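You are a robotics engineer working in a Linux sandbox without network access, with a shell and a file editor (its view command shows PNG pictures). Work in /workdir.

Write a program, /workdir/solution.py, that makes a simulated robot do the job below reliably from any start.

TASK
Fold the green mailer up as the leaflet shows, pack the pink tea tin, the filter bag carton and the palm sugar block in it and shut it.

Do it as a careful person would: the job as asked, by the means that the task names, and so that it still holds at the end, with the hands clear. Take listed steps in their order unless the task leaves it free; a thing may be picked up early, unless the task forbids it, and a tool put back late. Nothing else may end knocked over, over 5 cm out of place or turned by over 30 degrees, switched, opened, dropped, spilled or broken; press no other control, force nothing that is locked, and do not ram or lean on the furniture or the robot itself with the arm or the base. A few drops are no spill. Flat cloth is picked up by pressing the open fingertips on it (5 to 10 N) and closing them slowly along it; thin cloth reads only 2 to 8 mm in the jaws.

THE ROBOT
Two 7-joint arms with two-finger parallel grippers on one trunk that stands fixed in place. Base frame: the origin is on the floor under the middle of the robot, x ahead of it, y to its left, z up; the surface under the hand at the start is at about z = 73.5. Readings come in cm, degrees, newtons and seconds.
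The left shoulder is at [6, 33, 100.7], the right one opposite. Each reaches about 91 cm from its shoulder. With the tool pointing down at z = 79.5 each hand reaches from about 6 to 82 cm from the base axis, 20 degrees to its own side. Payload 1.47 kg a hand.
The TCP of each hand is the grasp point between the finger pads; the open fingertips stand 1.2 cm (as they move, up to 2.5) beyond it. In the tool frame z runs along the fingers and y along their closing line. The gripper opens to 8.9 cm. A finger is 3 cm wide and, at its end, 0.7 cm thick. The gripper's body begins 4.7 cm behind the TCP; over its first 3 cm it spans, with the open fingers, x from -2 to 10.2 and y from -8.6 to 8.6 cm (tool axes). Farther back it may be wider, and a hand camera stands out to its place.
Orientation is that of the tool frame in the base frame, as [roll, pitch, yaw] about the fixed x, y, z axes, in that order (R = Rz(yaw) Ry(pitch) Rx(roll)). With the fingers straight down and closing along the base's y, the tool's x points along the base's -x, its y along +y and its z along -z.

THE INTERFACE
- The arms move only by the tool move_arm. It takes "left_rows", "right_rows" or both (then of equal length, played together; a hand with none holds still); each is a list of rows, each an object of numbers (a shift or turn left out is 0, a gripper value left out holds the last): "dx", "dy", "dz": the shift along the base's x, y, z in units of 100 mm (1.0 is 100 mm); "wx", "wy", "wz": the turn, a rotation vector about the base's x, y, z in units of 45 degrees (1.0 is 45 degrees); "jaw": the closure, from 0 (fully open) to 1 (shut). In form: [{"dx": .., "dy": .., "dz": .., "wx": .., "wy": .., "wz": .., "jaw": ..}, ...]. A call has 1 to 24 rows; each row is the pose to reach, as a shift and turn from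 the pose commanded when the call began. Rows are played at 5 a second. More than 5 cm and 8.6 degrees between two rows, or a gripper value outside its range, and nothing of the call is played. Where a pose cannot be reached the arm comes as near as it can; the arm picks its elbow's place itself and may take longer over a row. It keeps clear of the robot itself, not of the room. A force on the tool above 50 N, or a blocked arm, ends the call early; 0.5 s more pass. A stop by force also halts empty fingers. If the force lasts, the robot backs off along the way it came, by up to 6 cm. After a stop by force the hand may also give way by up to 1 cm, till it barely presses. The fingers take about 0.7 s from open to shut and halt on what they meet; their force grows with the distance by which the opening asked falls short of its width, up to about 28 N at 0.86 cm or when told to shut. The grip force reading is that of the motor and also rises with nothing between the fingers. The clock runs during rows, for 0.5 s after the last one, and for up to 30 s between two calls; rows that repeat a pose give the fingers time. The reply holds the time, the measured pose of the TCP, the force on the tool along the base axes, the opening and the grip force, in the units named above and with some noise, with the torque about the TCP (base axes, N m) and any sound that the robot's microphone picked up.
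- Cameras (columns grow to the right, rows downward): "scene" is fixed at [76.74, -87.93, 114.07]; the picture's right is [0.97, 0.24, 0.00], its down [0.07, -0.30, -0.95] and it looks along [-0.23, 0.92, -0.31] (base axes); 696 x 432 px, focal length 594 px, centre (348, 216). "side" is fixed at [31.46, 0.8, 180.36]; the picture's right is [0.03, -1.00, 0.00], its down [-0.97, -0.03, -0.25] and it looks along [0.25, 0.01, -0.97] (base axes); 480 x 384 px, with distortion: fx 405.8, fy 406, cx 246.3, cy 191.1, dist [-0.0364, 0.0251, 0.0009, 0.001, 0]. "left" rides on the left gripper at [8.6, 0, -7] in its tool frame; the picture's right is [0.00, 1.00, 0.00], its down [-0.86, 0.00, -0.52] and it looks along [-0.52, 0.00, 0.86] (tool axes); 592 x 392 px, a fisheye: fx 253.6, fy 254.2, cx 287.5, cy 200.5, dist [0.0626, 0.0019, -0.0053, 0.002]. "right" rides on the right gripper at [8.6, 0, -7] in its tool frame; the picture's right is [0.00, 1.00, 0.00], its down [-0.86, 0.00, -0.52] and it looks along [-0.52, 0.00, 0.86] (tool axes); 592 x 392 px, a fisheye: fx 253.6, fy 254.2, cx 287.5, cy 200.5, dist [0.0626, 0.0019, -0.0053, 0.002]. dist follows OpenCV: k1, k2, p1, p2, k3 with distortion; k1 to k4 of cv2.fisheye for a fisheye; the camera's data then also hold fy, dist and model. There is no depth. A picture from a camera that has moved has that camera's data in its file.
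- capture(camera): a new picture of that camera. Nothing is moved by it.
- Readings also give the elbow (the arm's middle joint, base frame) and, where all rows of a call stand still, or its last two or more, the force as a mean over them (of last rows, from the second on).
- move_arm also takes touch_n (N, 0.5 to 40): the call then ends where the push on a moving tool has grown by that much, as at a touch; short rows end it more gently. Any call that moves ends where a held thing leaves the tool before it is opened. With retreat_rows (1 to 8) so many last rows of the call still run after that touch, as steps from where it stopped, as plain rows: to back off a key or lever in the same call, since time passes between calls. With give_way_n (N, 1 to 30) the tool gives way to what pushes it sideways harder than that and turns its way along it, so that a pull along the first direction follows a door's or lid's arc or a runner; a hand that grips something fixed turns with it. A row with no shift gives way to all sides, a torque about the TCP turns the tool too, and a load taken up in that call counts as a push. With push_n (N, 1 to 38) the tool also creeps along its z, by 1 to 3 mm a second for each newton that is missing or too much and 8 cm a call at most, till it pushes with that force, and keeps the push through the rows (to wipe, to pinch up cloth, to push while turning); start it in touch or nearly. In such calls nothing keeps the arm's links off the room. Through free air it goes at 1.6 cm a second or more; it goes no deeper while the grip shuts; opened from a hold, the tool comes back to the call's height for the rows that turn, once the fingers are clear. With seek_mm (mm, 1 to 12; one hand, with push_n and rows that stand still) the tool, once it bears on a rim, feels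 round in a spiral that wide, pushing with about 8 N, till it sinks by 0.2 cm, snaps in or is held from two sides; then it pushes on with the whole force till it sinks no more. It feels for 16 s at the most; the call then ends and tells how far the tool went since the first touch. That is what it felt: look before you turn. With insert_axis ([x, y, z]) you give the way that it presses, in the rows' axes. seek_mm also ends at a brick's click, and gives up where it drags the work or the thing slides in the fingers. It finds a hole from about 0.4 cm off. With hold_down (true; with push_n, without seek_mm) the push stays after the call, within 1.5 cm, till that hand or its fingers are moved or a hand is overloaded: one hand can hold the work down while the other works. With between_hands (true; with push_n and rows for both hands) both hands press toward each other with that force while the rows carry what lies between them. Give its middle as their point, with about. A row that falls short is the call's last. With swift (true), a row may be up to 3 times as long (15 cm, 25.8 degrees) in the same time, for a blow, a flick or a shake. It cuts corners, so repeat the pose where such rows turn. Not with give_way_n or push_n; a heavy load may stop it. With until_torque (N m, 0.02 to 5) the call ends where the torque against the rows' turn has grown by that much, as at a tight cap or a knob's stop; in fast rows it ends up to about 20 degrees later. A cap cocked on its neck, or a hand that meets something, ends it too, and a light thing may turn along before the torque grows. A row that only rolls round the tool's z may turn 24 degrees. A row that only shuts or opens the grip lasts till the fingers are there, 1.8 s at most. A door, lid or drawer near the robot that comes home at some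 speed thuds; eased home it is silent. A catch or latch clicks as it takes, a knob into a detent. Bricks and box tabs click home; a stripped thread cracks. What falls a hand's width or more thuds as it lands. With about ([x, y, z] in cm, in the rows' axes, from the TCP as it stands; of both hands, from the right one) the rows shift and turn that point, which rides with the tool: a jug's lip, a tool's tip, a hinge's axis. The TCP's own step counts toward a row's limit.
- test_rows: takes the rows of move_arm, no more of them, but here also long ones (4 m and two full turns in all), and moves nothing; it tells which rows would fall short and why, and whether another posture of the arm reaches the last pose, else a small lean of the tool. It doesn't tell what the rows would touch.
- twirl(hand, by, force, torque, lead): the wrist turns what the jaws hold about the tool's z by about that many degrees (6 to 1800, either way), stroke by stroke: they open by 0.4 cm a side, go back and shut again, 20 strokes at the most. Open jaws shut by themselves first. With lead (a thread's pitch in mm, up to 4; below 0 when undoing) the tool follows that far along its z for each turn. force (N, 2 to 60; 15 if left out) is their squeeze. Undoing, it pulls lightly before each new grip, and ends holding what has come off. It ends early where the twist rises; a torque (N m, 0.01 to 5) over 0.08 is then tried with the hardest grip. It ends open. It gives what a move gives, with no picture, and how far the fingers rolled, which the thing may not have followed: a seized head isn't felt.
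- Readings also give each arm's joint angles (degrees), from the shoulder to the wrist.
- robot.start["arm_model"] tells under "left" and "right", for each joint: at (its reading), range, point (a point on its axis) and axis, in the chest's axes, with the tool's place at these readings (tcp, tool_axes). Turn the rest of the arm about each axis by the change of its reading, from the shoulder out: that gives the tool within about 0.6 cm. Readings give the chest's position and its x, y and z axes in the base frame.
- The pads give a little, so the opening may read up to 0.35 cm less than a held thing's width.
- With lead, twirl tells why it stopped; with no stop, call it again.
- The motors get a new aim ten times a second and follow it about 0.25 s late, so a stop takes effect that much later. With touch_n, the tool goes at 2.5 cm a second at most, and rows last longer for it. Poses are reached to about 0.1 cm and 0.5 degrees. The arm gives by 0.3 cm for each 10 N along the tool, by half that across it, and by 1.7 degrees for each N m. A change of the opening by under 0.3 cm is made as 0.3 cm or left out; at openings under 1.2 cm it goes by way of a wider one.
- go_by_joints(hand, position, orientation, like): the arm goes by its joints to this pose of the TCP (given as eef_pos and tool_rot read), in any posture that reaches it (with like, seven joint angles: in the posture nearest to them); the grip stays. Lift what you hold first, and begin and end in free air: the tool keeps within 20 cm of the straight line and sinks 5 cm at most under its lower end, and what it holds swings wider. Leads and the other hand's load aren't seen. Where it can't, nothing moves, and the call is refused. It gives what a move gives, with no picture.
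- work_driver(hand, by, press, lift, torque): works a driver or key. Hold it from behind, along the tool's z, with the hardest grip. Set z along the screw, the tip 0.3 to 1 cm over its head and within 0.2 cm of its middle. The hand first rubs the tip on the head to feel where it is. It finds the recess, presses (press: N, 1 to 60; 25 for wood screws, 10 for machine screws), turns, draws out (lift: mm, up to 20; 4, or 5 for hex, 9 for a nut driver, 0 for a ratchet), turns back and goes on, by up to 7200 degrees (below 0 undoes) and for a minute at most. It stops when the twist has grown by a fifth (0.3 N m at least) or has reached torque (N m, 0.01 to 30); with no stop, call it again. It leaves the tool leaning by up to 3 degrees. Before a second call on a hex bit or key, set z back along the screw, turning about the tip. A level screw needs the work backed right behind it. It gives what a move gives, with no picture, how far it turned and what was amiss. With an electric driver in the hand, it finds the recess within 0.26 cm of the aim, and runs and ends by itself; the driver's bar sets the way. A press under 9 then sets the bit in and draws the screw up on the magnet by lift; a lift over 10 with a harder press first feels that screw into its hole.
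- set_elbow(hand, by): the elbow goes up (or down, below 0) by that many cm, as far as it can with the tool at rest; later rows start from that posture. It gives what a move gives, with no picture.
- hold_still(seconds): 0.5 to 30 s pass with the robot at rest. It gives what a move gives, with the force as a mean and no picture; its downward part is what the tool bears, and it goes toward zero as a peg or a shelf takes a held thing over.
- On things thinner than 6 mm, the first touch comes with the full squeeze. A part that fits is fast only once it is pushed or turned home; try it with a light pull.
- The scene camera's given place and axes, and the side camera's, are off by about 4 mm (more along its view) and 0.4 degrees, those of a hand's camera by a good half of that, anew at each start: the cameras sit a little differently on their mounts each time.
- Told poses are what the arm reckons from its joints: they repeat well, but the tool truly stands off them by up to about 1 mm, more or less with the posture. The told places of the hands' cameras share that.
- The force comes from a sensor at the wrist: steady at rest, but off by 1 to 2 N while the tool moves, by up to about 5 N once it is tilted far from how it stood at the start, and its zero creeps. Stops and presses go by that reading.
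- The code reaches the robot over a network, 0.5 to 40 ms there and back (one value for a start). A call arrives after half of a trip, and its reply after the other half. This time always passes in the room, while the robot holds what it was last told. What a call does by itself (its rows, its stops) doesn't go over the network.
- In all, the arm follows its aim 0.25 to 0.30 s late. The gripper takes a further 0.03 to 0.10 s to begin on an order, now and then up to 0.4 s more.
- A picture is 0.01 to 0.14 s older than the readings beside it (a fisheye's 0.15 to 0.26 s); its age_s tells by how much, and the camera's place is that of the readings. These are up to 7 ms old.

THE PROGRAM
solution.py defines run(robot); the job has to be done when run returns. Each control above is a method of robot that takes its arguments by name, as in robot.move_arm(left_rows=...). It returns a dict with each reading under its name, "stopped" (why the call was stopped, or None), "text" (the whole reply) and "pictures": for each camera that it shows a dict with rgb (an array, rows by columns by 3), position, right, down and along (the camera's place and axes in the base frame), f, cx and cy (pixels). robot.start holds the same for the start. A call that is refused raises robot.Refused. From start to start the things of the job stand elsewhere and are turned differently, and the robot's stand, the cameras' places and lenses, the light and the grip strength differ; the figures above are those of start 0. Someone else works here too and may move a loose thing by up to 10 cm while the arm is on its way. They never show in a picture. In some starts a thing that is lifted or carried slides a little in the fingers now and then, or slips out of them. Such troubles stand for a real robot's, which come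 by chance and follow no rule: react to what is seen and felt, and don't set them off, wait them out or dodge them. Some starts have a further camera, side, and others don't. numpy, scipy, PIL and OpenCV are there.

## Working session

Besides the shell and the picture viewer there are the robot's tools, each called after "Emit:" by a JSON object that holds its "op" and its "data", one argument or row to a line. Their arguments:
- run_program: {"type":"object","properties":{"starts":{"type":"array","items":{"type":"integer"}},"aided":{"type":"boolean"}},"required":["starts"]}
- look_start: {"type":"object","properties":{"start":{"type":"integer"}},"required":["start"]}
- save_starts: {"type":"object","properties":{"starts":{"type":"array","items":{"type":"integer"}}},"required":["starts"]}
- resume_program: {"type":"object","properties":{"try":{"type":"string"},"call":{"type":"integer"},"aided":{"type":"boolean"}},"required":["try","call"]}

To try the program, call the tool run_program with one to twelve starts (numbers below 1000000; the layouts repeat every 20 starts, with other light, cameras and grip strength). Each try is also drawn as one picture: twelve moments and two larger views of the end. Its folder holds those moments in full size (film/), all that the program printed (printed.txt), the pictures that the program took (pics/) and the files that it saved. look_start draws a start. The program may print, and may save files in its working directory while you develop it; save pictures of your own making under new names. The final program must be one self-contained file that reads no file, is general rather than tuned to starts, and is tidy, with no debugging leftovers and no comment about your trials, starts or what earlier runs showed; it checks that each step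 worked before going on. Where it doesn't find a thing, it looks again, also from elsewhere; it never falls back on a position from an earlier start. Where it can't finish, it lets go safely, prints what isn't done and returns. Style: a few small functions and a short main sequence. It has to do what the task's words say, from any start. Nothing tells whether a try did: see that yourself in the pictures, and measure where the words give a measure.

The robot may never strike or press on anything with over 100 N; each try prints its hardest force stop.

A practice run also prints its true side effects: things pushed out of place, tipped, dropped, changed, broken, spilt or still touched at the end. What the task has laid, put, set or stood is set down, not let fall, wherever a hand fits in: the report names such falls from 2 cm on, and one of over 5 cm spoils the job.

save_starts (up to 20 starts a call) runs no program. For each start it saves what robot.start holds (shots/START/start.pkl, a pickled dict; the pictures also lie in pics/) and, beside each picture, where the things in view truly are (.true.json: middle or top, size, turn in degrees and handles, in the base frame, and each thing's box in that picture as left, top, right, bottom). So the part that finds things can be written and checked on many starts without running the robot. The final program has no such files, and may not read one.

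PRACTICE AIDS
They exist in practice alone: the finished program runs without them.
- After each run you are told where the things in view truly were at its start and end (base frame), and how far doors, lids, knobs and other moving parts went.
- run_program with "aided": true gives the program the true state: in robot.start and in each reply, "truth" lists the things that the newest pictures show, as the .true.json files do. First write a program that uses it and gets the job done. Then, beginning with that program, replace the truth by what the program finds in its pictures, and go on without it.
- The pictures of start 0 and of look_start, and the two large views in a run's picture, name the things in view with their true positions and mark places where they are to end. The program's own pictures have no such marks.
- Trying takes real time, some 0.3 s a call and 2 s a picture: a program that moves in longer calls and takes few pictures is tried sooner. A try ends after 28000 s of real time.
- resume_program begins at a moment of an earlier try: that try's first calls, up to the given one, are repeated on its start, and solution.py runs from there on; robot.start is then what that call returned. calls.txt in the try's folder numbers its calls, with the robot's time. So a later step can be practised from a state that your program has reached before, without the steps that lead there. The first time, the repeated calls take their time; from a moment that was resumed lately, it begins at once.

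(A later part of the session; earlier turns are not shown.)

```bash
cd /workdir; cat src/a_geom.py; cat src/f_pack.py
```

```text
"""Folds a die-cut mailer, packs three goods in it and shuts it, with two arms and their hand cameras.

Lengths are in cm and angles in degrees. A frame is [x, y, yaw, z]. The mailer's frame lies under the middle of its
base, with u along the front wall and v toward the lid. A hand's pose is [u, v, z, heading, lean_u, lean_v, gap]:
the point between the fingertips, the side its camera is on, where the wrist leans to, and the opening of the jaws.
"""
import contextlib
import re

import cv2
import numpy as np
from scipy.ndimage import minimum_filter
from scipy.spatial.transform import Rotation

HANDS = ('left', 'right')
TABLE = 73.5
OPEN = 8.9
CARD = 0.3
BOARD = 0.9
GOODS = {
    'pink tea tin': dict(size=(7.5, 5, 2), looks=dict(white=(6.55, 3.85, 0), pink=(7.4, 4.9, 2)),
                         across=0, slot=(-1.25, 0.3), home=((-3.5, 2.95), (-3.4, 3.5))),
    'filter bag carton': dict(size=(7, 4.8, 1.8), looks=dict(white=(7, 4.75, 1.8), bright=(7, 4.8, 0)),
                              across=0, slot=(-1.4, -2.3), home=((-4, -3), (-3.8, -1.5))),
    'palm sugar block': dict(size=(6, 4, 1.8), looks=dict(white=(5.25, 3.1, 0), wood=(6, 4, 1.8)),
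                             across=1, slot=(3.0, -1.5), home=((2.6, -1.7), (5.2, 2.7)))}


# ---------------------------------------------------------------- geometry

def sin(angle):
    return np.sin(np.radians(angle))


def cos(angle):
    return np.cos(np.radians(angle))


def wrap(angle):
    return (angle + 180) % 360 - 180


def bearing(vector):
    return np.degrees(np.arctan2(vector[1], vector[0]))


def turned(points, angle):
    return np.asarray(points, float)[..., :2] @ [[cos(angle), sin(angle)], [-sin(angle), cos(angle)]]


def placed(points, frame):
    """Points of a frame, in the robot's base frame."""
    return np.c_[turned(points, frame[2]) + frame[:2], points[:, 2] + frame[3]]


def dense(corners, spacing=0.8):
    """Evenly spread points along a closed outline."""
    corners = np.array(corners, float)
    return np.vstack([np.linspace(a, b, int(np.linalg.norm(b - a) / spacing) + 1, endpoint=False)
                      for a, b in zip(corners, np.roll(corners, -1, 0))])


def outward(outline):
    """The outward normals of a closed outline, as long as the spacing of its points."""
    normal = turned(np.roll(outline, -1, 0) - np.roll(outline, 1, 0), 90) / 2
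    return normal * np.sign((normal * outline).sum())


def die_cut():
    """The panels of the flat mailer, parents first: name -> (parent, point on its crease, way out, outline, its normals)."""
    def both(half):
        return half + [(-u, v) for u, v in half[::-1]]
    panels = {
        'base': (None, (0, 0), 0, both([(9.3, -5.9), (9.3, 5.9)])),
        'front': ('base', (0, -5.9), -90, both([(0.6, -11.3), (1.3, -12.2), (9, -12.2), (9, -5.9)])),
        'back': ('base', (0, 5.9), 90, both([(9, 5.9), (9, 12.2)])),
        'lid': ('back', (0, 12.2), 90, both([(8.2, 12.2), (8.2, 23.67)])),
        'tuck': ('lid', (0, 23.67), 90, both([(7.7, 23.67), (7.7, 27.5), (7.1, 28.7), (6, 29.3)]))}
    ear = [(9, 6.1), (13.9, 6.1), (14.3, 6.6), (14.3, 10.4), (12, 11.75), (9, 12)]
    wing = [(8.2, 12.4), (9.5, 12.7), (11, 13.7), (12.5, 15.4), (13.6, 17.3), (13.6, 21), (8.2, 22.85)]
    for side, hand in zip((-1, 1), HANDS):
        for name, parent, outline in (
                ('front ear', 'front', [(u, -v) for u, v in ear]), ('back ear', 'back', ear), ('wing', 'lid', wing),
                ('outer', 'base', [(9.3, -5.9), (15.63, -5.9), (15.63, 5.9), (9.3, 5.9)]),
                ('top', f'{hand} outer', [(15.63, -5.5), (16.3, -5.5), (16.3, 5.5), (15.63, 5.5)]),
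                ('inner', f'{hand} top', [(16.3, -5.5), (22.4, -5.2), (22.4, 5.2), (16.3, 5.5)])):
            panels[f'{hand} {name}'] = (parent, (side * outline[0][0], 0), 90 - 90 * side, np.array(outline) * [side, 1])
    return {name: (*panel[:3], dense(panel[3]), outward(dense(panel[3]))) for name, panel in panels.items()}


PANELS = die_cut()
CURL = {'top': 0.8, 'inner': 1.5}


def mailer(state, eye):
    """The outline of each panel as the eye sees it, for a state that holds the frame and the folds. A loose side curls as a whole."""
    frame, angles = state['frame'], {None: 0}
    faces, poses = [], {None: (Rotation.from_euler('z', frame[2], degrees=True).as_matrix(), np.r_[frame[:2], frame[3] + CARD / 2])}
    for name, (parent, crease, out, outline, rim) in PANELS.items():
        axes, origin = poses[parent]
        angles[name] = state.get(name, CURL.get(name.split()[-1], 0) * angles[parent])
        fold = cv2.Rodrigues(np.array([sin(out), -cos(out), 0]) * np.radians(angles[name]))[0]
        axes, origin = poses[name] = axes @ fold, origin + axes @ (np.eye(3) - fold)[:, :2] @ crease
        sight = (eye - origin) @ axes
        edge_shown = np.tanh(((sight[:2] - outline) * rim).sum(1))
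        faces.append(origin + np.c_[outline, -edge_shown * np.tanh(sight[2]) * CARD / 2] @ axes.T)
    return faces


# ---------------------------------------------------------------- packing

OVER_WALL = 11.5


def in_mailer(job, found):
    """A good's place and yaw in the mailer's frame."""
    return np.r_[turned(found[:2] - job.frame[:2], -job.frame[2]), found[2] - job.frame[2]]


def is_inside(job, found):
    return (np.abs(in_mailer(job, found)[:2]) < [8.5, 5.8]).all()


def look_in_box(job, good):
    """The place of a good within the walls and how far it is askew, looked for from several places; or None."""
    for u, z in ((2, CARD), (-3, CARD), (2, CARD + 2), (7, CARD)):
        job.rise('right')
        job.enter('right', u, 4, -90, z=27)
        job.locate(*HANDS)
        found = find_good(job.views[1], job.mounts, good, job.frame, 7, heights=(z,))
        if found is not None and is_inside(job, found):
            place = in_mailer(job, found)
            return place[:2], wrap(2 * (place[2] - 90 * good['across'])) / 2


def look_down(job, spot):
    """A view from straight over a spot of the table."""
    job.rise('right')
    job.enter('right', *to_frame(np.r_[spot[0], spot[1] + 8, 0, -90, 0, 0, 0], job.frame)[[0, 1, 3]])
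    return job.view('right')


def seek(job, good):
    """The frame of a good outside the mailer, as seen from over the board or the rest of the table; or None."""
    board, box = job.room['middle'], job.frame[:2]
    for spot in (board, job.room['spare'], (board + box) / 2, board + [12, -8], box - [10, 10]):
        found = find_good(look_down(job, spot - [0, 5]), job.mounts, good, spot, 24)
        if found is not None and not is_inside(job, found):
            return found


def lay_flat(job, good):
    """Looks between the mailer and the board for a good that has landed on an edge, and tips it over."""
    (long, wide, thick), colour = good['size'], list(good['looks'])[-1]
    spots = np.linspace(job.frame[:2] - [0, 14], job.room['middle'] - [0, 8], 5)
    stand_ready(job, aside=12)
    for spot in spots:
        view = look_down(job, spot)
        for size in ((long, thick, wide), (wide, thick, long)):
            found = find_good(view, job.mounts, dict(size=size, looks={colour: size}), spot, 12, heights=(0, BOARD), least=1.2)
            if found is not None:
                frame = grasp_frame(job, found, 1)
                side = np.sign(turned(job.room['spare'] - frame[:2], -frame[2])[0])
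                start, end = (job.within(frame, np.array([side * u, 0, size[2] - 1, -90, 0, 0, 0])) for u in (-3.5, 1.5))
                job.enter('right', *start[[0, 1, 3]], z=22)
                job.go('right', but(start, dz=3))
                if job.go('right', start, step=0.5, touch_n=4):
                    job.go('right', end, but(end, dz=3), step=0.5)
                return


def grasp_frame(job, found, across):
    """The good's frame with u along the jaws, the way round that suits the wrist and keeps the camera off the lid."""
    def cost(frame):
        camera = to_frame(to_base(np.array([0, -10, 0, 0, 0, 0, 0]), frame), job.frame)
        roll = wrap(frame[2] - 90 - bearing(frame[:2] - job.shoulder['right']))
        return 500 * (abs(roll) > 150) + 300 * (np.linalg.norm(camera[:2] - [12, 6]) < 9) - roll
    return min((np.r_[found[:2], found[2] + 90 * across + turn, found[3]] for turn in (0, 180)), key=cost)


def pick(job, name, found, across):
    """Grips a good by its ends (0) or sides (1) and lifts it a little.

    Returns the grip as a pose in the good's frame, or None if there is no room for the fingers.
    """
    good, frame = GOODS[name], grasp_frame(job, found, across)
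    width = good['size'][across]
    grip = np.array([0, 0, 0.7, -90, 0, 0, min(width + 2.6, OPEN)])
    job.rise('right')
    job.enter('right', *job.within(frame, but(grip, v=5))[[0, 1, 3]], z=22)
    for pose in (but(grip, v=5, z=13), but(grip, v=0.5, z=5)):
        job.go('right', *[job.reachable('right', job.within(frame, pose))] * 2)
        found = find_good(job.view('right'), job.mounts, good, frame, 4, least=1.1)
        if found is not None:
            frame = np.r_[found[:2], frame[2] + wrap(2 * (found[2] + 90 * across - frame[2])) / 2, found[3]]
        elif pose[2] > 10:
            raise Trouble(f'the {name} has been moved')
    job.go('right', job.within(frame, but(grip, z=3)))
    if not job.go('right', job.within(frame, grip), step=1, touch_n=6):
        job.go('right', but(job.aim('right'), dz=0.6))
    if to_frame(job.aims['right'], frame)[2] > 1.7:
        return None
    if abs(job.grip('right') - width) > 0.5:
        raise Trouble(f'the {name} is not gripped well')
    job.carried, grip = job.gap['right'], to_frame(job.aims['right'], frame)
    job.go('right', but(job.aim('right'), dz=1), but(job.aim('right'), z=6), step=2)
    return grip


def holds_good(job):
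    return 0 < job.carried < job.reply['right_opening'] + 0.6


def lower(job, pose):
    """Lowers the held good by touch, pressing it level at the end; returns how far above the pose it came to rest."""
    if job.go('right', but(pose, dz=3.4), step=0.5, touch_n=6):
        job.go('right', but(pose, dz=-1.2), step=0.2, touch_n=10)
    return job.at('right')[2] - pose[2]


def release(job):
    job.carried, free = 0, but(job.at('right'), dz=0.1, dgap=0.8)
    job.go('right', free, free, but(free, dz=5))


def lay_aside(job):
    """Sets the held good down on the free spot of the table."""
    spot, here = job.room['spare'], job.aim('right')
    pose = to_frame(np.r_[spot, TABLE + 0.3, bearing(spot - job.shoulder['right']) - 90, 0, 0, here[6]], job.frame)
    way_out = [but(here, z=OVER_WALL), but(here, z=OVER_WALL, u=22)] if here[0] < 18 else [but(here, z=6)]
    job.go('right', *way_out, but(pose, z=6), step=3)
    lower(job, pose)
    release(job)


def put(job, name, grip):
    """Carries the good over the side wall and sets it down in its place."""
    good = GOODS[name]
    down = but(grip, du=good['slot'][0], dv=good['slot'][1], dz=CARD)
    for path in ([but(job.aim('right'), u=28, v=-3), but(down, u=28, v=-3, z=6), but(down, u=20, v=-3, z=OVER_WALL)],
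                 [but(down, v=-1, z=OVER_WALL), but(down, z=8)]):
        job.go('right', *path, step=3)
        job.confirm(*HANDS)
        if not holds_good(job):
            raise Trouble(f'the {name} has slipped from the fingers')
    job.go('right', but(down, z=6.5), step=1)
    if lower(job, down) > 3.3:
        raise Trouble(f'something is in the way of the {name}')
    release(job)


def push(job, good, place, goal):
    """Pushes a good in the mailer to the left with the closed fingers; returns whether there was room for them beside it."""
    start, end = (np.array([u + good['size'][good['across']] / 2 + 0.95, np.clip(place[1], -3.3, 0.5), 1.45, -90, 0, 0, 0]) for u in (place[0] + 1, goal[0]))
    job.go('right', job.reachable('right', but(start, z=24)), but(start, z=5))
    free = job.go('right', start, step=0.5, touch_n=4)
    if free:
        job.go('right', end, end, but(end, du=0.3, z=2.3), step=0.5)
    job.go('right', but(job.aim('right'), z=9))
    return free


def drag(job, good, place, goal, turn):
    """Presses on top of a good in the mailer and slides it from its place toward a goal, as far as the hand has room."""
    low, high, turn = np.array([-5, -3.3]), np.array([5, 0.5]), np.clip(turn, -40, 40)
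    offset = np.clip(0, low - np.minimum(place, goal), high - np.maximum(place, goal))
    first = np.clip(place + offset, low, high)
    last = np.clip(goal + turned(first - place, turn), low, high)
    start = np.r_[first, CARD + good['size'][2], -90 - turn / 2, -1.6 * min(first[0], last[0], 0), 0, 0]
    job.go('right', job.reachable('right', but(start, z=24)), but(start, z=6))
    job.go('right', but(start, dz=-0.6), step=0.3, touch_n=4)
    start = job.aim('right')
    end = but(start, u=last[0], v=last[1], dheading=turn)
    job.go('right', start, start, end, end, step=0.3, turn=3, push_n=6)
    job.go('right', but(job.aim('right'), dz=1), but(job.aim('right'), z=9), step=2)


def settle(job, good, low, high):
    """Slides a good until it lies square, with its middle between two points; returns whether it is seen in the mailer."""
    for _ in range(5):
        seen = look_in_box(job, good)
        if seen is None:
            return False
        (place, skew), goal = seen, np.clip(seen[0], low, high)
        if np.abs(goal - place).max() + abs(skew) / 20 < 0.4:
            break
        if not (goal[0] + 1.2 < place[0] < 0 and push(job, good, place, goal)):
            drag(job, good, place, goal, -skew)
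    return True


def stand_ready(job, aside=0):
    """Slides the mailer to where the right hand reaches into it, or aside of that, and has the left camera watch it."""
    place = side_place(job)
    slide(job, np.r_[place[0], min(place[1], max(65 - place[0], job.room['board'] + 12)) + aside, place[2:]])
    stand_by(job, (-18, -2, 180), (2, 4, -90))
    job.go('left', [-17, -2, 24, 180, -20, 0, OPEN])


def fetch(job, name, found):
    """Picks a good up for packing. One that lies too close to the mailer or to another good is only moved to a free spot."""
    across, close = GOODS[name]['across'], np.linalg.norm(found[:2] - job.frame[:2]) < 20
    if close:
        stand_ready(job, aside=12)
    grip = pick(job, name, found, across)
    if grip is not None and not close:
        return grip
    if grip is not None or pick(job, name, found, 1 - across) is not None:
        lay_aside(job)
    raise Trouble(f'the {name} lay too close to something')


def pack(job, name):
    """Packs a good, unless it has already fallen into the mailer, and slides it out of the next one's way."""
    good = GOODS[name]
    stand_ready(job)
    found = seek(job, good)
    if found is not None:
        put(job, name, fetch(job, name, found))
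    if not settle(job, good, *good['home']):
        lay_flat(job, good)
        raise Trouble(f'the {name} is not seen in the mailer')


def make_room(job):
    """Slides the goods clear of where the lid's wings and tuck come down."""
    stand_ready(job)
    for good in GOODS.values():
        half = np.roll(good['size'][:2], good['across']) / 2
        settle(job, good, [-7.2, -4.7] + half, [7.2, 5.9] - half)
```

```bash
cd /workdir; cat src/h_main.py; cat dev/mk2.sh; diff /tmp/src_122/a_geom.py src/a_geom.py; diff /tmp/src_122/f_pack.py src/f_pack.py; diff /tmp/src_122/h_main.py src/h_main.py
```

```text
# ---------------------------------------------------------------- the job

TRIES = 8


def back_off(job):
    """Sets a held good down and lifts the hands clear. The one that holds the mailer goes last."""
    job.sync(*HANDS)
    if holds_good(job):
        lay_aside(job)
    job.carried = 0
    for hand in (other(job.holder), job.holder):
        job.go(hand, *[but(job.at(hand), gap=min(job.reply[hand + '_opening'] + 3.5, OPEN))] * 2)
        try:
            job.rise(hand)
        except Trouble:
            job.enter(hand, *job.at(hand)[[0, 1, 3]])


def attempt(job, step, *details):
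    """Does a step; after trouble it backs off, looks for the mailer anew and tries again."""
    for count in range(TRIES):
        try:
            if count:
                overview(job, (0, -8, 8)[(count - 1) % 3], job.unsure)
            step(job, *details)
            return True
        except Trouble as trouble:
            print(f'{step.__name__}: {trouble}')
        with contextlib.suppress(Trouble):
            back_off(job)
    return False


def run(robot):
    job = Job(robot)
    steps = [('find the mailer', survey), ('line the blank up', calibrate), ('raise the front wall', raise_front), ('raise the back wall', raise_back),
             *[(f'close the {hand} side', close_side, hand) for hand in HANDS], *[(f'pack the {name}', pack, name) for name in GOODS],
             ('make room for the lid', make_room), ('crease the tuck', crease_tuck), *[(f'fold the {hand} wing', fold_wing, hand) for hand in HANDS[::-1]], ('shut the lid', shut)]
    for done, (_, *step) in enumerate(steps):
        if not attempt(job, *step):
            print('Not done:', ', '.join(step[0] for step in steps[done:]))
            return
    print('The mailer is folded, packed and shut.')
#!/bin/bash
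cd /workdir; cat src/[a-z]_*.py "$@" > solution.py; python3 -m py_compile solution.py; date +%T
21,22d20
<     'palm sugar block': dict(size=(6, 4, 1.8), looks=dict(white=(5.25, 3.1, 0), wood=(6, 4, 1.8)),
<                              across=1, slot=(-3.0, 0.3), home=((-5.7, -0.5), (-5.5, 1.2))),
24c22
<                          across=0, slot=(1.25, 0.3), home=((0.9, 2.95), (2.5, 3.5))),
---
>                          across=0, slot=(-1.25, 0.3), home=((-3.5, 2.95), (-3.4, 3.5))),
26c24,26
<                               across=0, slot=(1.4, -2.3), home=((0.7, -3), (2.5, -1.5)))}
---
>                               across=0, slot=(-1.4, -2.3), home=((-4, -3), (-3.8, -1.5))),
>     'palm sugar block': dict(size=(6, 4, 1.8), looks=dict(white=(5.25, 3.1, 0), wood=(6, 4, 1.8)),
>                              across=1, slot=(3.0, -1.5), home=((2.6, -1.7), (5.2, 2.7)))}
171c171
<     for _ in range(4):
---
>     for _ in range(5):
```

```bash
cd /workdir; ls -d */ | head -20; ls -d runs/124* 2>/dev/null || ls -d */124_* ; cat dev/sub.py; cat dev/spy.py | head -80
```

```text
__pycache__/
dev/
pics/
runs/
shots/
src/
start0/
runs/124_start213
runs/124_start219
runs/124_start223
runs/124_start224
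def sub(f,a,b):
    f='/workdir/'+f; s=open(f).read(); assert s.count(a)==1,(f,a,s.count(a)); open(f,'w').write(s.replace(a,b))
def between(f,a,b,new):
    f='/workdir/'+f; s=open(f).read(); i=s.index(a); j=s.index(b,i+1) if b else len(s); open(f,'w').write(s[:i]+new+s[j:])
A,B,C,D,E,F,G,H=['src/'+n+'.py' for n in 'a_geom b_see c_arms d_cage e_walls f_pack g_lid h_main'.split()]


# ---- development overlay
import builtins, traceback, pickle
def print(*a):
    with open('log.txt', 'a') as f: f.write(' '.join(str(x) for x in a) + '\n')
TRUE = {}; FRESH = set(); COUNT = [0]
NAMES = {'front': 'front wall', 'back': 'back wall', 'lid': 'lid', 'tuck': 'tuck flap'}
for _h in HANDS:
    for _a, _b in (('front ear', 'front ear'), ('back ear', 'back ear'), ('wing', 'lid wing'), ('outer', 'outer wall'), ('top', 'wall top'), ('inner', 'inner wall')): NAMES[f'{_h} {_a}'] = f'{_h} {_b}'
def _ab(k): return k if ' ' not in k else ''.join(w[0] for w in k.split()).upper()
_vinit = View.__init__
def _vi(s, *a): _vinit(s, *a); s.args = a
View.__init__ = _vi
_call = Arms.call
def call(s, name, **kw):
    r = _call(s, name, **kw); COUNT[0] += 1
    for t in r.get('truth') or []:
        TRUE[t['name'].replace('green mailer ', '')] = t; FRESH.add(t['name'].replace('green mailer ', ''))
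    for l in r['text'].split('\n'):
        if not l.startswith(('left_', 'right_', 'time', 'chest', 'taken', 'stops so far')) and 'joints allow' not in l and 'as much as was asked' not in l and 'touch' not in l and 'out of reach' not in l and 'passed its limit' not in l and ('left the tool' not in l or s.carried):
            print('   !', COUNT[0], name, l[:170])
    for h in HANDS:
        if np.linalg.norm(r[h + '_force']) > 38: print(f"   f {COUNT[0]} {h[0]} [{_f(s.at(h)[:3])}] F[{_f(s.force(h), 0)}] M[{_f(r[h + '_moment'], 1)}] o{r[h + '_opening']}")
    return r
Arms.call = call
def _f(v, n=2): return ','.join(f'{x:.{n}f}' for x in v)
def versus(s):
    m = TRUE.get('green mailer'); o = ''
    if m and 'green mailer' in FRESH: o = f"err[{_f(turned(s.frame[:2] - m['centre'][:2], -s.frame[2]))} {wrap(s.frame[2] - m['yaw']):.1f}]" + (f" tilt{m['tilt']}" if m['tilt'] else '')
    for k, n in NAMES.items():
        t = TRUE[n]['now'] if n in FRESH else None; e = s.seen.get(k, 0)
        if k in getattr(s, 'tell', ()) or (t is not None and abs(t - e) > 5): o += f" {_ab(k)}={e:.0f}/{t}"
    return o
_locate = Job.locate
def locate(s, *hands, **kw):
    FRESH.clear(); s.tell = kw.get('unsure', ()); who = traceback.extract_stack()[-2].name
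    try: return _locate(s, *hands, **kw)
    finally:
        print(f"#{COUNT[0]} {s.reply['time']:.0f}s {who} [{_f(s.frame[:3], 1)}] q{s.share:.2f} {versus(s)}")
        save(s)
def save(s):
    pickle.dump({**{k: v for k, v in s.__dict__.items() if k not in ('robot', 'views') and not callable(v)}, 'shots': [v.args for v in s.views], 'reply': {k: v for k, v in s.reply.items() if k != 'pictures'}, 'truth': TRUE}, open(f'st_{COUNT[0]:03d}.pkl', 'wb'))
Job.locate = locate
def show(s, tag, hands=HANDS):
    print(f"#{COUNT[0]} {s.reply['time']:.0f}s {tag}", *[f"{h[0].upper()}[{_f(s.at(h)[:3])}] F[{_f(s.force(h), 1)}]" for h in hands])
_init = Trouble.__init__
def _tinit(s, *a):
    _init(s, *a); print('   TROUBLE', COUNT[0], a[0].replace('a move fell short: ', '').replace('approached as far as the arm can', '')[:95], '<', *[f'{f.name}:{f.lineno}' for f in traceback.extract_stack()[-5:-1][::-1] if f.name not in ('move', 'go', 'work', 'locate', 'attempt', 'run')])
Trouble.__init__ = _tinit
_find_good, _match_good, SCORES = find_good, match_good, []
def match_good(*a):
    r = _match_good(*a); SCORES.append(r[0]); return r
def find_good(view, state, good, around, reach, **kw):
    SCORES.clear(); f = _find_good(view, state, good, around, reach, **kw); k = len(kw.get('heights', (0, 0, 0))); q = _f([max(SCORES[i:i + k]) for i in range(0, len(SCORES), k)]); n = [k for k in GOODS if sorted(GOODS[k]['size']) == sorted(good['size'])][0]; t = TRUE.get(n)
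    print(f'#{COUNT[0]} good', n[:6], q, 'none' if f is None else _f(np.r_[f[:2] - t['centre'][:2], wrap(2 * (f[2] - t['yaw'])) / 2, f[3] - t['foot_top_z'][0]], 1) if t else 'seen', t and (t['centre'], t['tilt']))
    return f
def resumed(robot, run, call, count=None):
    import glob
    S = pickle.load(open(glob.glob(f'/workdir/runs/{run}/st_{call:03d}.pkl')[0], 'rb')); TRUE.update(S.pop('truth')); S.pop('shots', 0); COUNT[0] = count or call
    robot.start = {**S.get('reply', {}), 'chest position': [0, 0, 100.7], **robot.start}
    job = Job(robot); job.__dict__.update(S); job.share = 0
    if count:
        job.reply = robot.start; job.gap = {h: job.reply[h + '_opening'] for h in HANDS}; job.sync(*HANDS)
    return job
def folds(job, tag, *names):
    FRESH.clear()
    for c in ('scene', 'left'): job.call('capture', camera=c)
    print('  ', tag, *[f"{_ab(k)}={TRUE[NAMES[k]]['now']}" for k in names if NAMES[k] in FRESH])
def guarded(job, work):
    try: work()
    except Trouble:
        for c in ('scene', 'left', 'right'): job.robot.capture(camera=c)
        show(job, 'stop')
    except Exception: print(traceback.format_exc()[-600:])
def traced(job, *names, hands=HANDS):
    _move = Arms.move
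    def move(s, *a, **k):
        r = _move(s, *a, **k)
        keep = s.reply['text']; FRESH.clear()
```

```bash
cd /workdir; cat src/c_arms.py
```

```text
# ---------------------------------------------------------------- moving

class Trouble(Exception):
    """A step cannot go on as planned."""


def closure(gap):
    """The jaw value for an opening, from the gripper's linkage."""
    jaws = np.linspace(1, 0, 51)
    return float(np.interp(gap, 1.8 + 7.093 * np.cos(0.85 * jaws) - 8.408 * np.sin(0.85 * jaws), jaws)) if gap > 0 else 1.0


def tip_reach(gap):
    """How far the fingertips stand beyond the TCP."""
    angle = 0.85 * closure(gap)
    return 1.2 + 3.5465 * np.sin(angle) + 4.2039 * (np.cos(angle) - 1)


def leaning(lean):
    return Rotation.from_rotvec([-lean[1], lean[0], 0], degrees=True)


def tcp_of(pose):
    turn = leaning(pose[4:6]) * Rotation.from_euler('xz', [180, pose[3]], degrees=True)
    return pose[:3] - turn.apply([0, 0, tip_reach(pose[6])]), turn


def pose_of(tcp, turn, gap):
    up = -turn.apply([0, 0, 1])
    lean = turned([np.degrees(np.arccos(min(up[2], 1))), 0], bearing(up))
    return np.r_[tcp - up * tip_reach(gap), bearing((leaning(lean).inv() * turn).apply([1, 0, 0])), lean, gap]


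def to_base(pose, frame):
    return np.r_[turned(pose[:2], frame[2]) + frame[:2], pose[2] + frame[3], pose[3] + frame[2], turned(pose[4:6], frame[2]), pose[6]]


def to_frame(pose, frame):
    return np.r_[turned(pose[:2] - frame[:2], -frame[2]), pose[2] - frame[3], pose[3] - frame[2], turned(pose[4:6], -frame[2]), pose[6]]


def but(pose, **changes):
    """The pose with entries set (z=..) or shifted (dz=..)."""
    pose, names = np.array(pose, float), ['u', 'v', 'z', 'heading', 'lean_u', 'lean_v', 'gap']
    for name, value in changes.items():
        if name in names:
            pose[names.index(name)] = value
        else:
            pose[names.index(name[1:])] += value
    return pose


def swung(pose, turn, about):
    """The pose turned about a point by a rotation vector."""
    tcp, axes = tcp_of(np.array(pose, float))
    swing = Rotation.from_rotvec(turn, degrees=True)
    return pose_of(swing.apply(tcp - about) + about, swing * axes, pose[6])


def sided(hand, pose):
    """A pose written for the mailer's right side, on that hand's own side."""
    pose = np.array(pose, float)
    return pose if hand == 'right' else pose * [-1, 1, 1, -1, -1, 1, 1] + [0, 0, 0, 180, 0, 0, 0]


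def other(hand):
    return HANDS[hand == 'left']


class Arms:
    """Moves the hands through poses that are given in the current frame."""

    def __init__(self, robot, frame):
        self.robot, self.frame, self.reply, self.heard = robot, frame, robot.start, ''
        self.shoulder = {hand: np.array(robot.start['chest position'][:2]) + [6, y] for hand, y in zip(HANDS, (33, -33))}
        self.gap = {hand: self.reply[hand + '_opening'] for hand in HANDS}
        self.aims, self.gripped, self.greys, self.holder = {}, {}, {}, 'left'
        self.sync(*HANDS)

    def call(self, name, **arguments):
        try:
            self.reply = {**self.reply, 'stopped': None, **getattr(self.robot, name)(**arguments)}
        except self.robot.Refused as refusal:
            raise Trouble(f'the robot refused a call: {refusal}')
        self.heard += self.reply['text']
        return self.reply

    def sync(self, *hands):
        """Takes the measured poses as those that further moves start from."""
        for hand in hands:
            self.aims[hand] = self.measured(hand)

    def measured(self, hand):
        turn = Rotation.from_euler('xyz', self.reply[hand + '_tool_rot'], degrees=True)
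        pose = pose_of(np.array(self.reply[hand + '_eef_pos']), turn, self.gap[hand])
        roll = self.reply[hand + '_joint angles'][6] * (1 if hand == 'left' else -1)
        near = bearing(pose[:2] - self.shoulder[hand]) + roll
        return but(pose, heading=near + wrap(pose[3] - near))

    def at(self, hand):
        return to_frame(self.measured(hand), self.frame)

    def aim(self, hand):
        return to_frame(self.aims[hand], self.frame)

    def within(self, frame, pose):
        """A pose of another frame, in the current one."""
        return to_frame(to_base(pose, frame), self.frame)

    def force(self, hand):
        force = self.reply[hand + '_force']
        return np.r_[turned(force, -self.frame[2]), force[2]]

    def waypoints(self, hand, path):
        """The path in the base frame, turning the way round in which the wrist stays within its range."""
        points = [self.aims[hand]]
        for pose in path:
            pose = to_base(np.array(pose, float), self.frame)
            near = points[-1][3] if abs(wrap(pose[3] - points[-1][3])) < 25 else bearing(pose[:2] - self.shoulder[hand])
            points.append(but(pose, heading=near + wrap(pose[3] - near)))
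        return points

    def rows(self, hand, poses):
        start, start_turn = tcp_of(self.aims[hand])
        rows = []
        for pose in poses:
            tcp, turn = tcp_of(pose)
            values = np.r_[(tcp - start) / 10, (turn * start_turn.inv()).as_rotvec(degrees=True) / 45]
            rows.append(dict(zip(('dx', 'dy', 'dz', 'wx', 'wy', 'wz'), values.tolist())))
            if pose[6] != self.gripped.get(hand):
                rows[-1]['jaw'], self.gripped[hand] = closure(pose[6]), None
        self.aims[hand], self.gap[hand] = poses[-1], poses[-1][6]
        return rows

    def move(self, paths, step=4.0, turn=8.0, **options):
        """Plays a path for each given hand, in step. Returns False if a touch ends it; other stops are trouble."""
        points = {hand: self.waypoints(hand, path) for hand, path in paths.items()}
        poses = {hand: [] for hand in paths}
        for i in range(1, max(map(len, points.values()))):
            legs = {hand: (p[min(i, len(p)) - 1], p[min(i, len(p) - 1)]) for hand, p in points.items()}
            count = max(max(np.linalg.norm((b - a)[:3]) / step, np.linalg.norm((b - a)[3:6]) / turn, abs(b - a)[6] / 2.3, 1) for a, b in legs.values())
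            for hand, (a, b) in legs.items():
                poses[hand].extend(np.linspace(a, b, int(np.ceil(count - 1e-6)) + 1)[1:])
        for first in range(0, len(poses[hand]), 24):
            reply = self.call('move_arm', **{hand + '_rows': self.rows(hand, poses[hand][first:first + 24]) for hand in paths}, **options)
            stop = reply['stopped'] or ''.join(re.findall('out of reach.*', reply['text']))
            if stop:
                row = first + int((re.findall(r'row (\d+)', stop) + [1])[0]) - 1
                self.gap.update({hand: poses[hand][row][6] for hand in paths})
            if stop or 'push_n' in options:
                self.sync(*paths)
            if 'left the tool' in stop:
                return self.move({hand: [to_frame(pose, self.frame) for pose in poses[hand][row:]] for hand in paths}, step, turn, **options)
            if reply['stopped'] and 'touch_n' in options:
                return False
            if stop:
                raise Trouble(f'a move fell short: {stop}')
        return True

    def go(self, hand, *path, **options):
        return self.move({hand: path}, **options)

    def work(self, hand, *path, **options):
        """Plays a path that is written for the mailer's right side, on the hand's own side."""
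        return self.go(hand, *[sided(hand, pose) for pose in path], **options)

    def wait(self, seconds):
        self.call('hold_still', seconds=seconds)

    def grip(self, hand):
        """Shuts the jaws with the arm at rest; returns the width of what they hold."""
        self.call('move_arm', **{hand + '_rows': [{'jaw': 1}] * 2})
        self.gap[hand] = self.gripped[hand] = self.reply[hand + '_opening']
        self.aims[hand] = but(pose_of(*tcp_of(self.aims[hand]), self.gap[hand]), heading=self.aims[hand][3])
        return self.gap[hand]

    def reachable(self, hand, pose):
        """The pose, drawn toward the shoulder as far as the arm's length asks."""
        pose = to_base(np.array(pose, float), self.frame)
        wrist = pose[:2] + 27 * sin(pose[4:6]) - self.shoulder[hand]
        pose[:2] -= wrist * max(1 - np.sqrt(70 ** 2 - (pose[2] - self.frame[3]) ** 2) / np.linalg.norm(wrist), 0)
        return to_frame(pose, self.frame)

    def rise(self, *hands, z=28):
        """Lifts the hands, at first straight up."""
        self.sync(*hands)
        paths = {hand: [self.reachable(hand, but(self.at(hand), z=height)) for height in (max(self.at(hand)[2], 8), z)]
                 for hand in hands if self.at(hand)[2] < z - 1}
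        if paths:
            self.move(paths)

    def enter(self, hand, u, v, heading, z=28):
        """Brings the raised hand upright over a place, with the arm in its plain elbow-up posture."""
        pose = to_base(self.reachable(hand, [u, v, z, heading, 0, 0, self.gap[hand]]), self.frame)
        tcp, turn = tcp_of(pose)
        sign, out = -1 if hand == 'left' else 1, bearing(pose[:2] - self.shoulder[hand])
        self.call('go_by_joints', hand=hand, position=tcp.tolist(), orientation=turn.as_euler('xyz', degrees=True).tolist(),
                  like=[sign * out, 0, 0, 110, 0, 75, float(-sign * wrap(pose[3] - out))])
        self.sync(hand)

    def hold(self, hand, pose, force):
        """Presses down at a pose and keeps the press while the other hand works."""
        self.holder = hand
        self.go(hand, but(pose, dz=3), but(pose, dz=0.5))
        self.go(hand, *[self.aim(hand)] * 3, push_n=force, hold_down=True, insert_axis=[0, 0, -1])

    def unhold(self, hand):
        self.sync(hand)
        self.go(hand, but(self.at(hand), dz=2), step=1)

    def view(self, hand):
        picture = self.call('capture', camera=hand)['pictures'][hand]
        if hand not in self.greys:
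            self.greys[hand] = table_colour(picture)
        (tcp, turn), gap = tcp_of(self.measured(hand)), self.reply[hand + '_opening']
        finger = np.array([(x, gap / 2 + y, tip_reach(gap) + z) for x in (-1.8, 1.8) for y, z in ((-0.2, 0.2), (0.9, 0.2), (-0.7, -6), (4.5, -6))])
        return View(hand, picture, self.greys[hand], [tcp + turn.apply(finger * [1, side, 1]) for side in (-1, 1)])


class Job(Arms):
    """The arms, with what is known of the cameras, the table and the mailer."""

    def __init__(self, robot):
        super().__init__(robot, np.array([50, 15, 0, TABLE]))
        self.mounts = {hand: np.zeros(6) for hand in HANDS}
        self.play = {hand: np.full(6, 0.25) for hand in HANDS}
        self.folds, self.latched, self.seen, self.room = {}, {}, {}, {}
        self.views, self.unsure, self.carried = [], (), 0

    def state(self, **changes):
        return {**self.mounts, **self.folds, **self.latched, 'frame': self.frame, **changes}

    def guess_fold(self, name, state):
        self.folds[name] = max(range(0, 94, 3), key=lambda angle: coverage(self.views, {**state, name: angle}))

    def locate(self, *hands, unsure=(), anywhere=False, held=False):
        """Finds the mailer in new pictures and measures its folds; returns how far it was from where it was thought to be."""
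        self.views = views = [self.view(hand) for hand in hands]
        for name in unsure:
            self.guess_fold(name, self.state())
        spread = {'frame': np.array([0.2, 0.2, 1, 0] if held else [1, 1, 3, 0]), **self.play,
                  **{name: 5 if 'ear' in name else 2 for name in self.folds if name not in self.latched}}
        seen, share = fit(views, 'card', mailer, self.state(), spread)
        if not held:
            turn = 96 if self.folds else 176
            rough = rough_frame(views, self.state(), *((36, range(-turn, turn + 1, 8)) if anywhere else (12, range(-30, 31, 6))))
            rival, rival_share = fit(views, 'card', mailer, self.state(frame=rough), spread)
            if coverage(views, rival) > coverage(views, seen) + 0.02 * abs(coverage(views, seen)):
                seen, share = rival, rival_share
        for name in unsure:
            self.guess_fold(name, seen)
            seen, share = fit(views, 'card', mailer, self.state(frame=seen['frame']), {**spread, name: 6})
            self.folds[name] = seen[name]
        if share < 0.5:
            raise Trouble('the mailer is not seen')
        shift = seen['frame'] - self.frame
        self.frame, self.seen = np.r_[seen['frame'][:2], wrap(seen['frame'][2]), seen['frame'][3]], seen
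        return np.linalg.norm(shift[:2]) + abs(wrap(shift[2])) / 4

    def confirm(self, *hands):
        """A last look before touching."""
        if self.locate(*hands) > 2:
            raise Trouble('the mailer has been moved')
```

```bash
cd /workdir; for s in 213 223; do echo == $s; sed -n '/step close_side right/,/step crease_tuck/p' runs/124_start$s/log.txt | grep -v "stand_by\|confirm\|look_in_box\|overview" | cut -c1-170 | tail -60; done; cat dev/f2.py dev/f3.py | head -70
```

```text
== 213
step close_side right True #184
#192 good pink t 1.75 0.1,-0.1,0.3,0.0 ([64.9, -21.4, 75.4], 0)
#195 good pink t 1.76 0.2,-0.1,-0.1,0.0 ([64.9, -21.4, 75.4], 0)
#197 good pink t 1.79 -0.0,-0.1,0.1,0.0 ([64.9, -21.4, 75.4], 0)
#216 good pink t 1.79 0.1,0.0,0.5,0.0 ([48.4, 16.4, 74.8], 0)
   push -1.4,0.0 > -3.4,3.0 | pi[-1.3,0.3 1 z0.3-2.3] box[48.1, 15.1],-90.0
#224 good pink t 1.74 0.1,-0.0,0.4,0.0 ([48.5, 18.2, 74.8], 0)
   drag -3.1,0.2 > -3.4,3.0 -1 | pi[-3.1,0.4 1 z0.3-2.3] box[48.1, 15.1],-90.0
#232 good pink t 1.76 0.0,-0.0,-0.1,0.0 ([51.2, 18.6, 74.8], 0)
  goods pi[-3.5,3.0 1 z0.3-2.3] box[48.2, 15.1],-90.0
step pack pink tea tin True #232
#240 good filter 1.81 0.0,-0.3,-0.3,2.0 ([57.1, -26.0, 75.3], 0)
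#243 good filter 1.78 0.1,-0.1,-0.1,0.0 ([57.1, -26.0, 75.3], 0)
#245 good filter 1.66 0.1,-0.1,-0.3,0.0 ([57.1, -26.0, 75.3], 0)
#264 good filter 1.63 0.1,-0.2,0.1,0.0 ([46.0, 16.5, 74.7], 0)
   push -1.4,-2.3 > -3.8,-2.3 | pi[-3.5,3.0 1 z0.3-2.3] fi[-1.4,-2.2 1 z0.3-2.1] box[48.2, 15.1],-90.0
#272 good filter 1.62 0.2,-0.1,0.4,0.0 ([45.9, 18.5, 74.7], 0)
   drag -3.4,-2.2 > -3.8,-2.2 0 | pi[-3.5,3.0 1 z0.3-2.3] fi[-3.4,-2.3 1 z0.3-2.1] box[48.2, 15.1],-90.0
#280 good filter 1.61 -0.0,-0.0,0.4,0.0 ([46.0, 18.6, 74.7], 0)
   drag -3.4,-2.3 > -3.8,-2.3 0 | pi[-3.5,3.0 1 z0.3-2.3] fi[-3.4,-2.3 1 z0.3-2.1] box[48.3, 15.2],-90.0
#288 good filter 1.60 0.2,-0.1,-0.0,0.0 ([46.0, 18.7, 74.7], 0)
   drag -3.4,-2.3 > -3.8,-2.3 0 | pi[-3.5,3.0 1 z0.3-2.3] fi[-3.4,-2.3 1 z0.3-2.1] box[48.3, 15.3],-90.0
#296 good filter 1.61 -0.0,-0.1,-0.3,0.0 ([46.0, 18.9, 74.7], 0)
  goods pi[-3.5,3.0 1 z0.3-2.3] fi[-3.5,-2.4 1 z0.3-2.1] box[48.4, 15.4],-90.0
step pack filter bag carton True #296
#304 good palm s 1.73 0.0,-0.2,0.1,0.0 ([49.4, -30.6, 75.3], 0)
#307 good palm s 1.67 0.1,-0.0,0.1,0.0 ([49.4, -30.6, 75.3], 0)
#309 good palm s 1.78 0.2,-0.0,0.1,0.0 ([49.4, -30.6, 75.3], 0)
#327 good palm s 1.72 0.3,-0.1,-0.3,0.0 ([46.9, 12.5, 74.7], 0)
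  goods pi[-3.5,3.0 1 z0.3-2.3] fi[-3.4,-2.3 1 z0.3-2.1] pa[3.0,-1.5 1 z0.3-2.1] box[48.4, 15.5],-90.0
step pack palm sugar block True #327
#336 good pink t 1.77 0.2,0.1,0.0,0.0 ([51.4, 19.0, 74.8], 0)
#339 good filter 1.62 0.0,0.0,-0.0,0.0 ([46.1, 18.9, 74.7], 0)
#343 good palm s 1.73 0.1,-0.0,-0.1,0.0 ([46.9, 12.5, 74.7], 0)
  goods pi[-3.5,3.0 1 z0.3-2.3] fi[-3.4,-2.3 1 z0.3-2.1] pa[3.0,-1.5 1 z0.3-2.1] box[48.4, 15.5],-90.0
step make_room  True #343
#354 601s steady [48.3,15.5,-89.7] q0.85 err[-0.01,-0.21 0.3]
#361 620s check_fold [48.3,15.6,-89.1] q0.87 err[-0.06,-0.06 0.9] tuck=20/None
step crease_tuck  True #362
== 223
step close_side right True #171
#179 good pink t 1.73 -0.1,0.1,-0.0,0.0 ([54.0, -26.8, 75.4], 0)
#182 good pink t 1.78 -0.0,-0.1,0.5,0.0 ([54.0, -26.8, 75.4], 0)
#184 good pink t 1.76 -0.1,-0.1,0.6,0.0 ([54.0, -26.8, 75.4], 0)
#203 good pink t 1.77 0.0,0.0,-0.4,0.0 ([48.2, 16.1, 74.8], 0)
   push -1.4,0.0 > -3.4,3.0 | pi[-1.4,0.3 0 z0.3-2.3] box[47.9, 14.7],-91.0
#211 good pink t 1.77 -0.0,-0.0,-0.3,0.0 ([48.3, 17.9, 74.8], 0)
   drag -3.2,0.0 > -3.4,3.0 0 | pi[-3.2,0.3 0 z0.3-2.3] box[47.9, 14.7],-91.0
#219 good pink t 1.77 -0.0,0.0,-0.2,0.0 ([51.1, 18.3, 74.8], 0)
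  goods pi[-3.7,3.0 0 z0.3-2.3] box[48.0, 14.7],-91.0
step pack pink tea tin True #219
#227 good filter 1.82 0.0,-0.2,0.2,2.0 ([62.8, -28.6, 75.3], 0)
#230 good filter 1.77 -0.0,-0.0,0.4,0.0 ([62.8, -28.6, 75.3], 0)
#232 good filter 1.57 -0.1,-0.0,0.2,0.0 ([62.8, -28.6, 75.3], 0)
#251 good filter 1.66 -0.0,-0.1,-0.4,0.0 ([46.0, 16.1, 74.7], 0)
   push -1.3,-2.4 > -3.8,-2.4 | pi[-3.6,3.1 0 z0.3-2.3] fi[-1.3,-2.0 0 z0.3-2.1] box[48.0, 14.8],-91.0
#259 good filter 1.66 0.0,-0.1,-0.0,0.0 ([46.0, 18.3, 74.7], 0)
  goods pi[-3.7,3.1 0 z0.3-2.3] fi[-3.5,-2.1 0 z0.3-2.1] box[48.0, 14.8],-91.0
step pack filter bag carton True #259
#267 good palm s 1.74 -0.0,-0.0,0.5,0.0 ([71.6, -30.4, 75.3], 0)
#270 good palm s 1.74 0.1,-0.0,0.4,0.0 ([71.6, -30.4, 75.3], 0)
#272 good palm s 1.76 -0.0,0.1,0.4,0.0 ([71.6, -30.4, 75.3], 0)
   ! 277 move_arm stopped in row 18 (right hand): the held thing left the tool; the commanded pose is now the measured one
   TROUBLE 280 the palm sugar block has slipped from the fingers < put:1087 pack:1161
pack: the palm sugar block has slipped from the fingers
#283 492s stop L[-16.87,-1.73,24.06] F[-0.5,-1.0,0.4] R[20.07,-2.82,11.53] F[1.0,0.6,0.1]
#298 good palm s 1.57 0.0,-0.0,0.4,0.0 ([45.0, -13.1, 74.4], 0)
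#301 good palm s 1.51 0.0,-0.0,0.4,0.0 ([45.0, -13.1, 74.4], 0)
#303 good palm s 1.65 0.0,0.0,0.2,0.0 ([45.0, -13.1, 74.4], 0)
#321 good palm s 1.74 0.1,-0.1,-0.5,0.0 ([46.5, 11.9, 74.7], 0)
  goods pi[-3.7,3.0 0 z0.3-2.3] fi[-3.6,-2.1 0 z0.3-2.1] pa[3.0,-1.5 0 z0.3-2.1] box[48.1, 14.9],-91.0
step pack palm sugar block True #321
#330 good pink t 1.75 0.1,0.1,-0.4,0.0 ([51.2, 18.5, 74.8], 0)
#333 good filter 1.67 -0.1,-0.1,-0.1,0.0 ([46.1, 18.5, 74.7], 0)
#336 good palm s 1.73 0.0,-0.0,-0.0,0.0 ([46.5, 11.9, 74.7], 0)
  goods pi[-3.7,3.0 0 z0.3-2.3] fi[-3.6,-2.1 0 z0.3-2.1] pa[3.0,-1.5 0 z0.3-2.1] box[48.1, 14.9],-91.0
step make_room  True #336
#347 571s steady [48.2,14.9,-91.9] q0.84 err[0.05,-0.05 0.1]
#354 590s check_fold [48.1,14.9,-92.7] q0.84 err[0.04,-0.24 -0.7] tuck=21/None
step crease_tuck  True #355
_attempt = attempt
def attempt(job, step, *d):
    job.share = getattr(job, 'share', 0)
    try: r = _attempt(job, step, *d)
    except Exception: print('CRASH', traceback.format_exc()[-900:]); return False
    if step is survey: print('room', {k: np.round(v, 1).tolist() for k, v in job.room.items()})
    if step is calibrate: print('cal', round(job.share, 2), versus(job))
    if step is fold_wing and d[0] == 'left': folds(job, 'wings', 'tuck', 'lid', 'left wing', 'right wing')
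    if step in (pack, make_room) and r: print('  goods', goods_line(True))
    if step is shut or not r: folds(job, 'END', *NAMES)
    job.views = job.views if COUNT[0] else []
    save(job); print(f"step {step.__name__} {' '.join(d)} {r} #{COUNT[0]}")
    return r
_back_off = back_off
def back_off(job):
    for c in ('scene', 'left', 'right'): job.call('capture', camera=c)
    show(job, 'stop'); _back_off(job)
_drag, _push = drag, push
def drag(job, good, place, goal, turn):
    print('   drag', _f(place, 1), '>', _f(goal, 1), round(turn), '|', goods_line(True)); _drag(job, good, place, goal, turn)
def push(job, good, place, goal):
    print('   push', _f(place, 1), '>', _f(goal, 1), '|', goods_line(True)); return _push(job, good, place, goal)
_fit = fit
LASTSHARE = [0]
def fit(views, colour, *a, **k):
    r = _fit(views, colour, *a, **k)
    if colour == 'card': LASTSHARE[0] = r[1]
    return r
Job.share = property(lambda s: LASTSHARE[0], lambda s, v: None)
```

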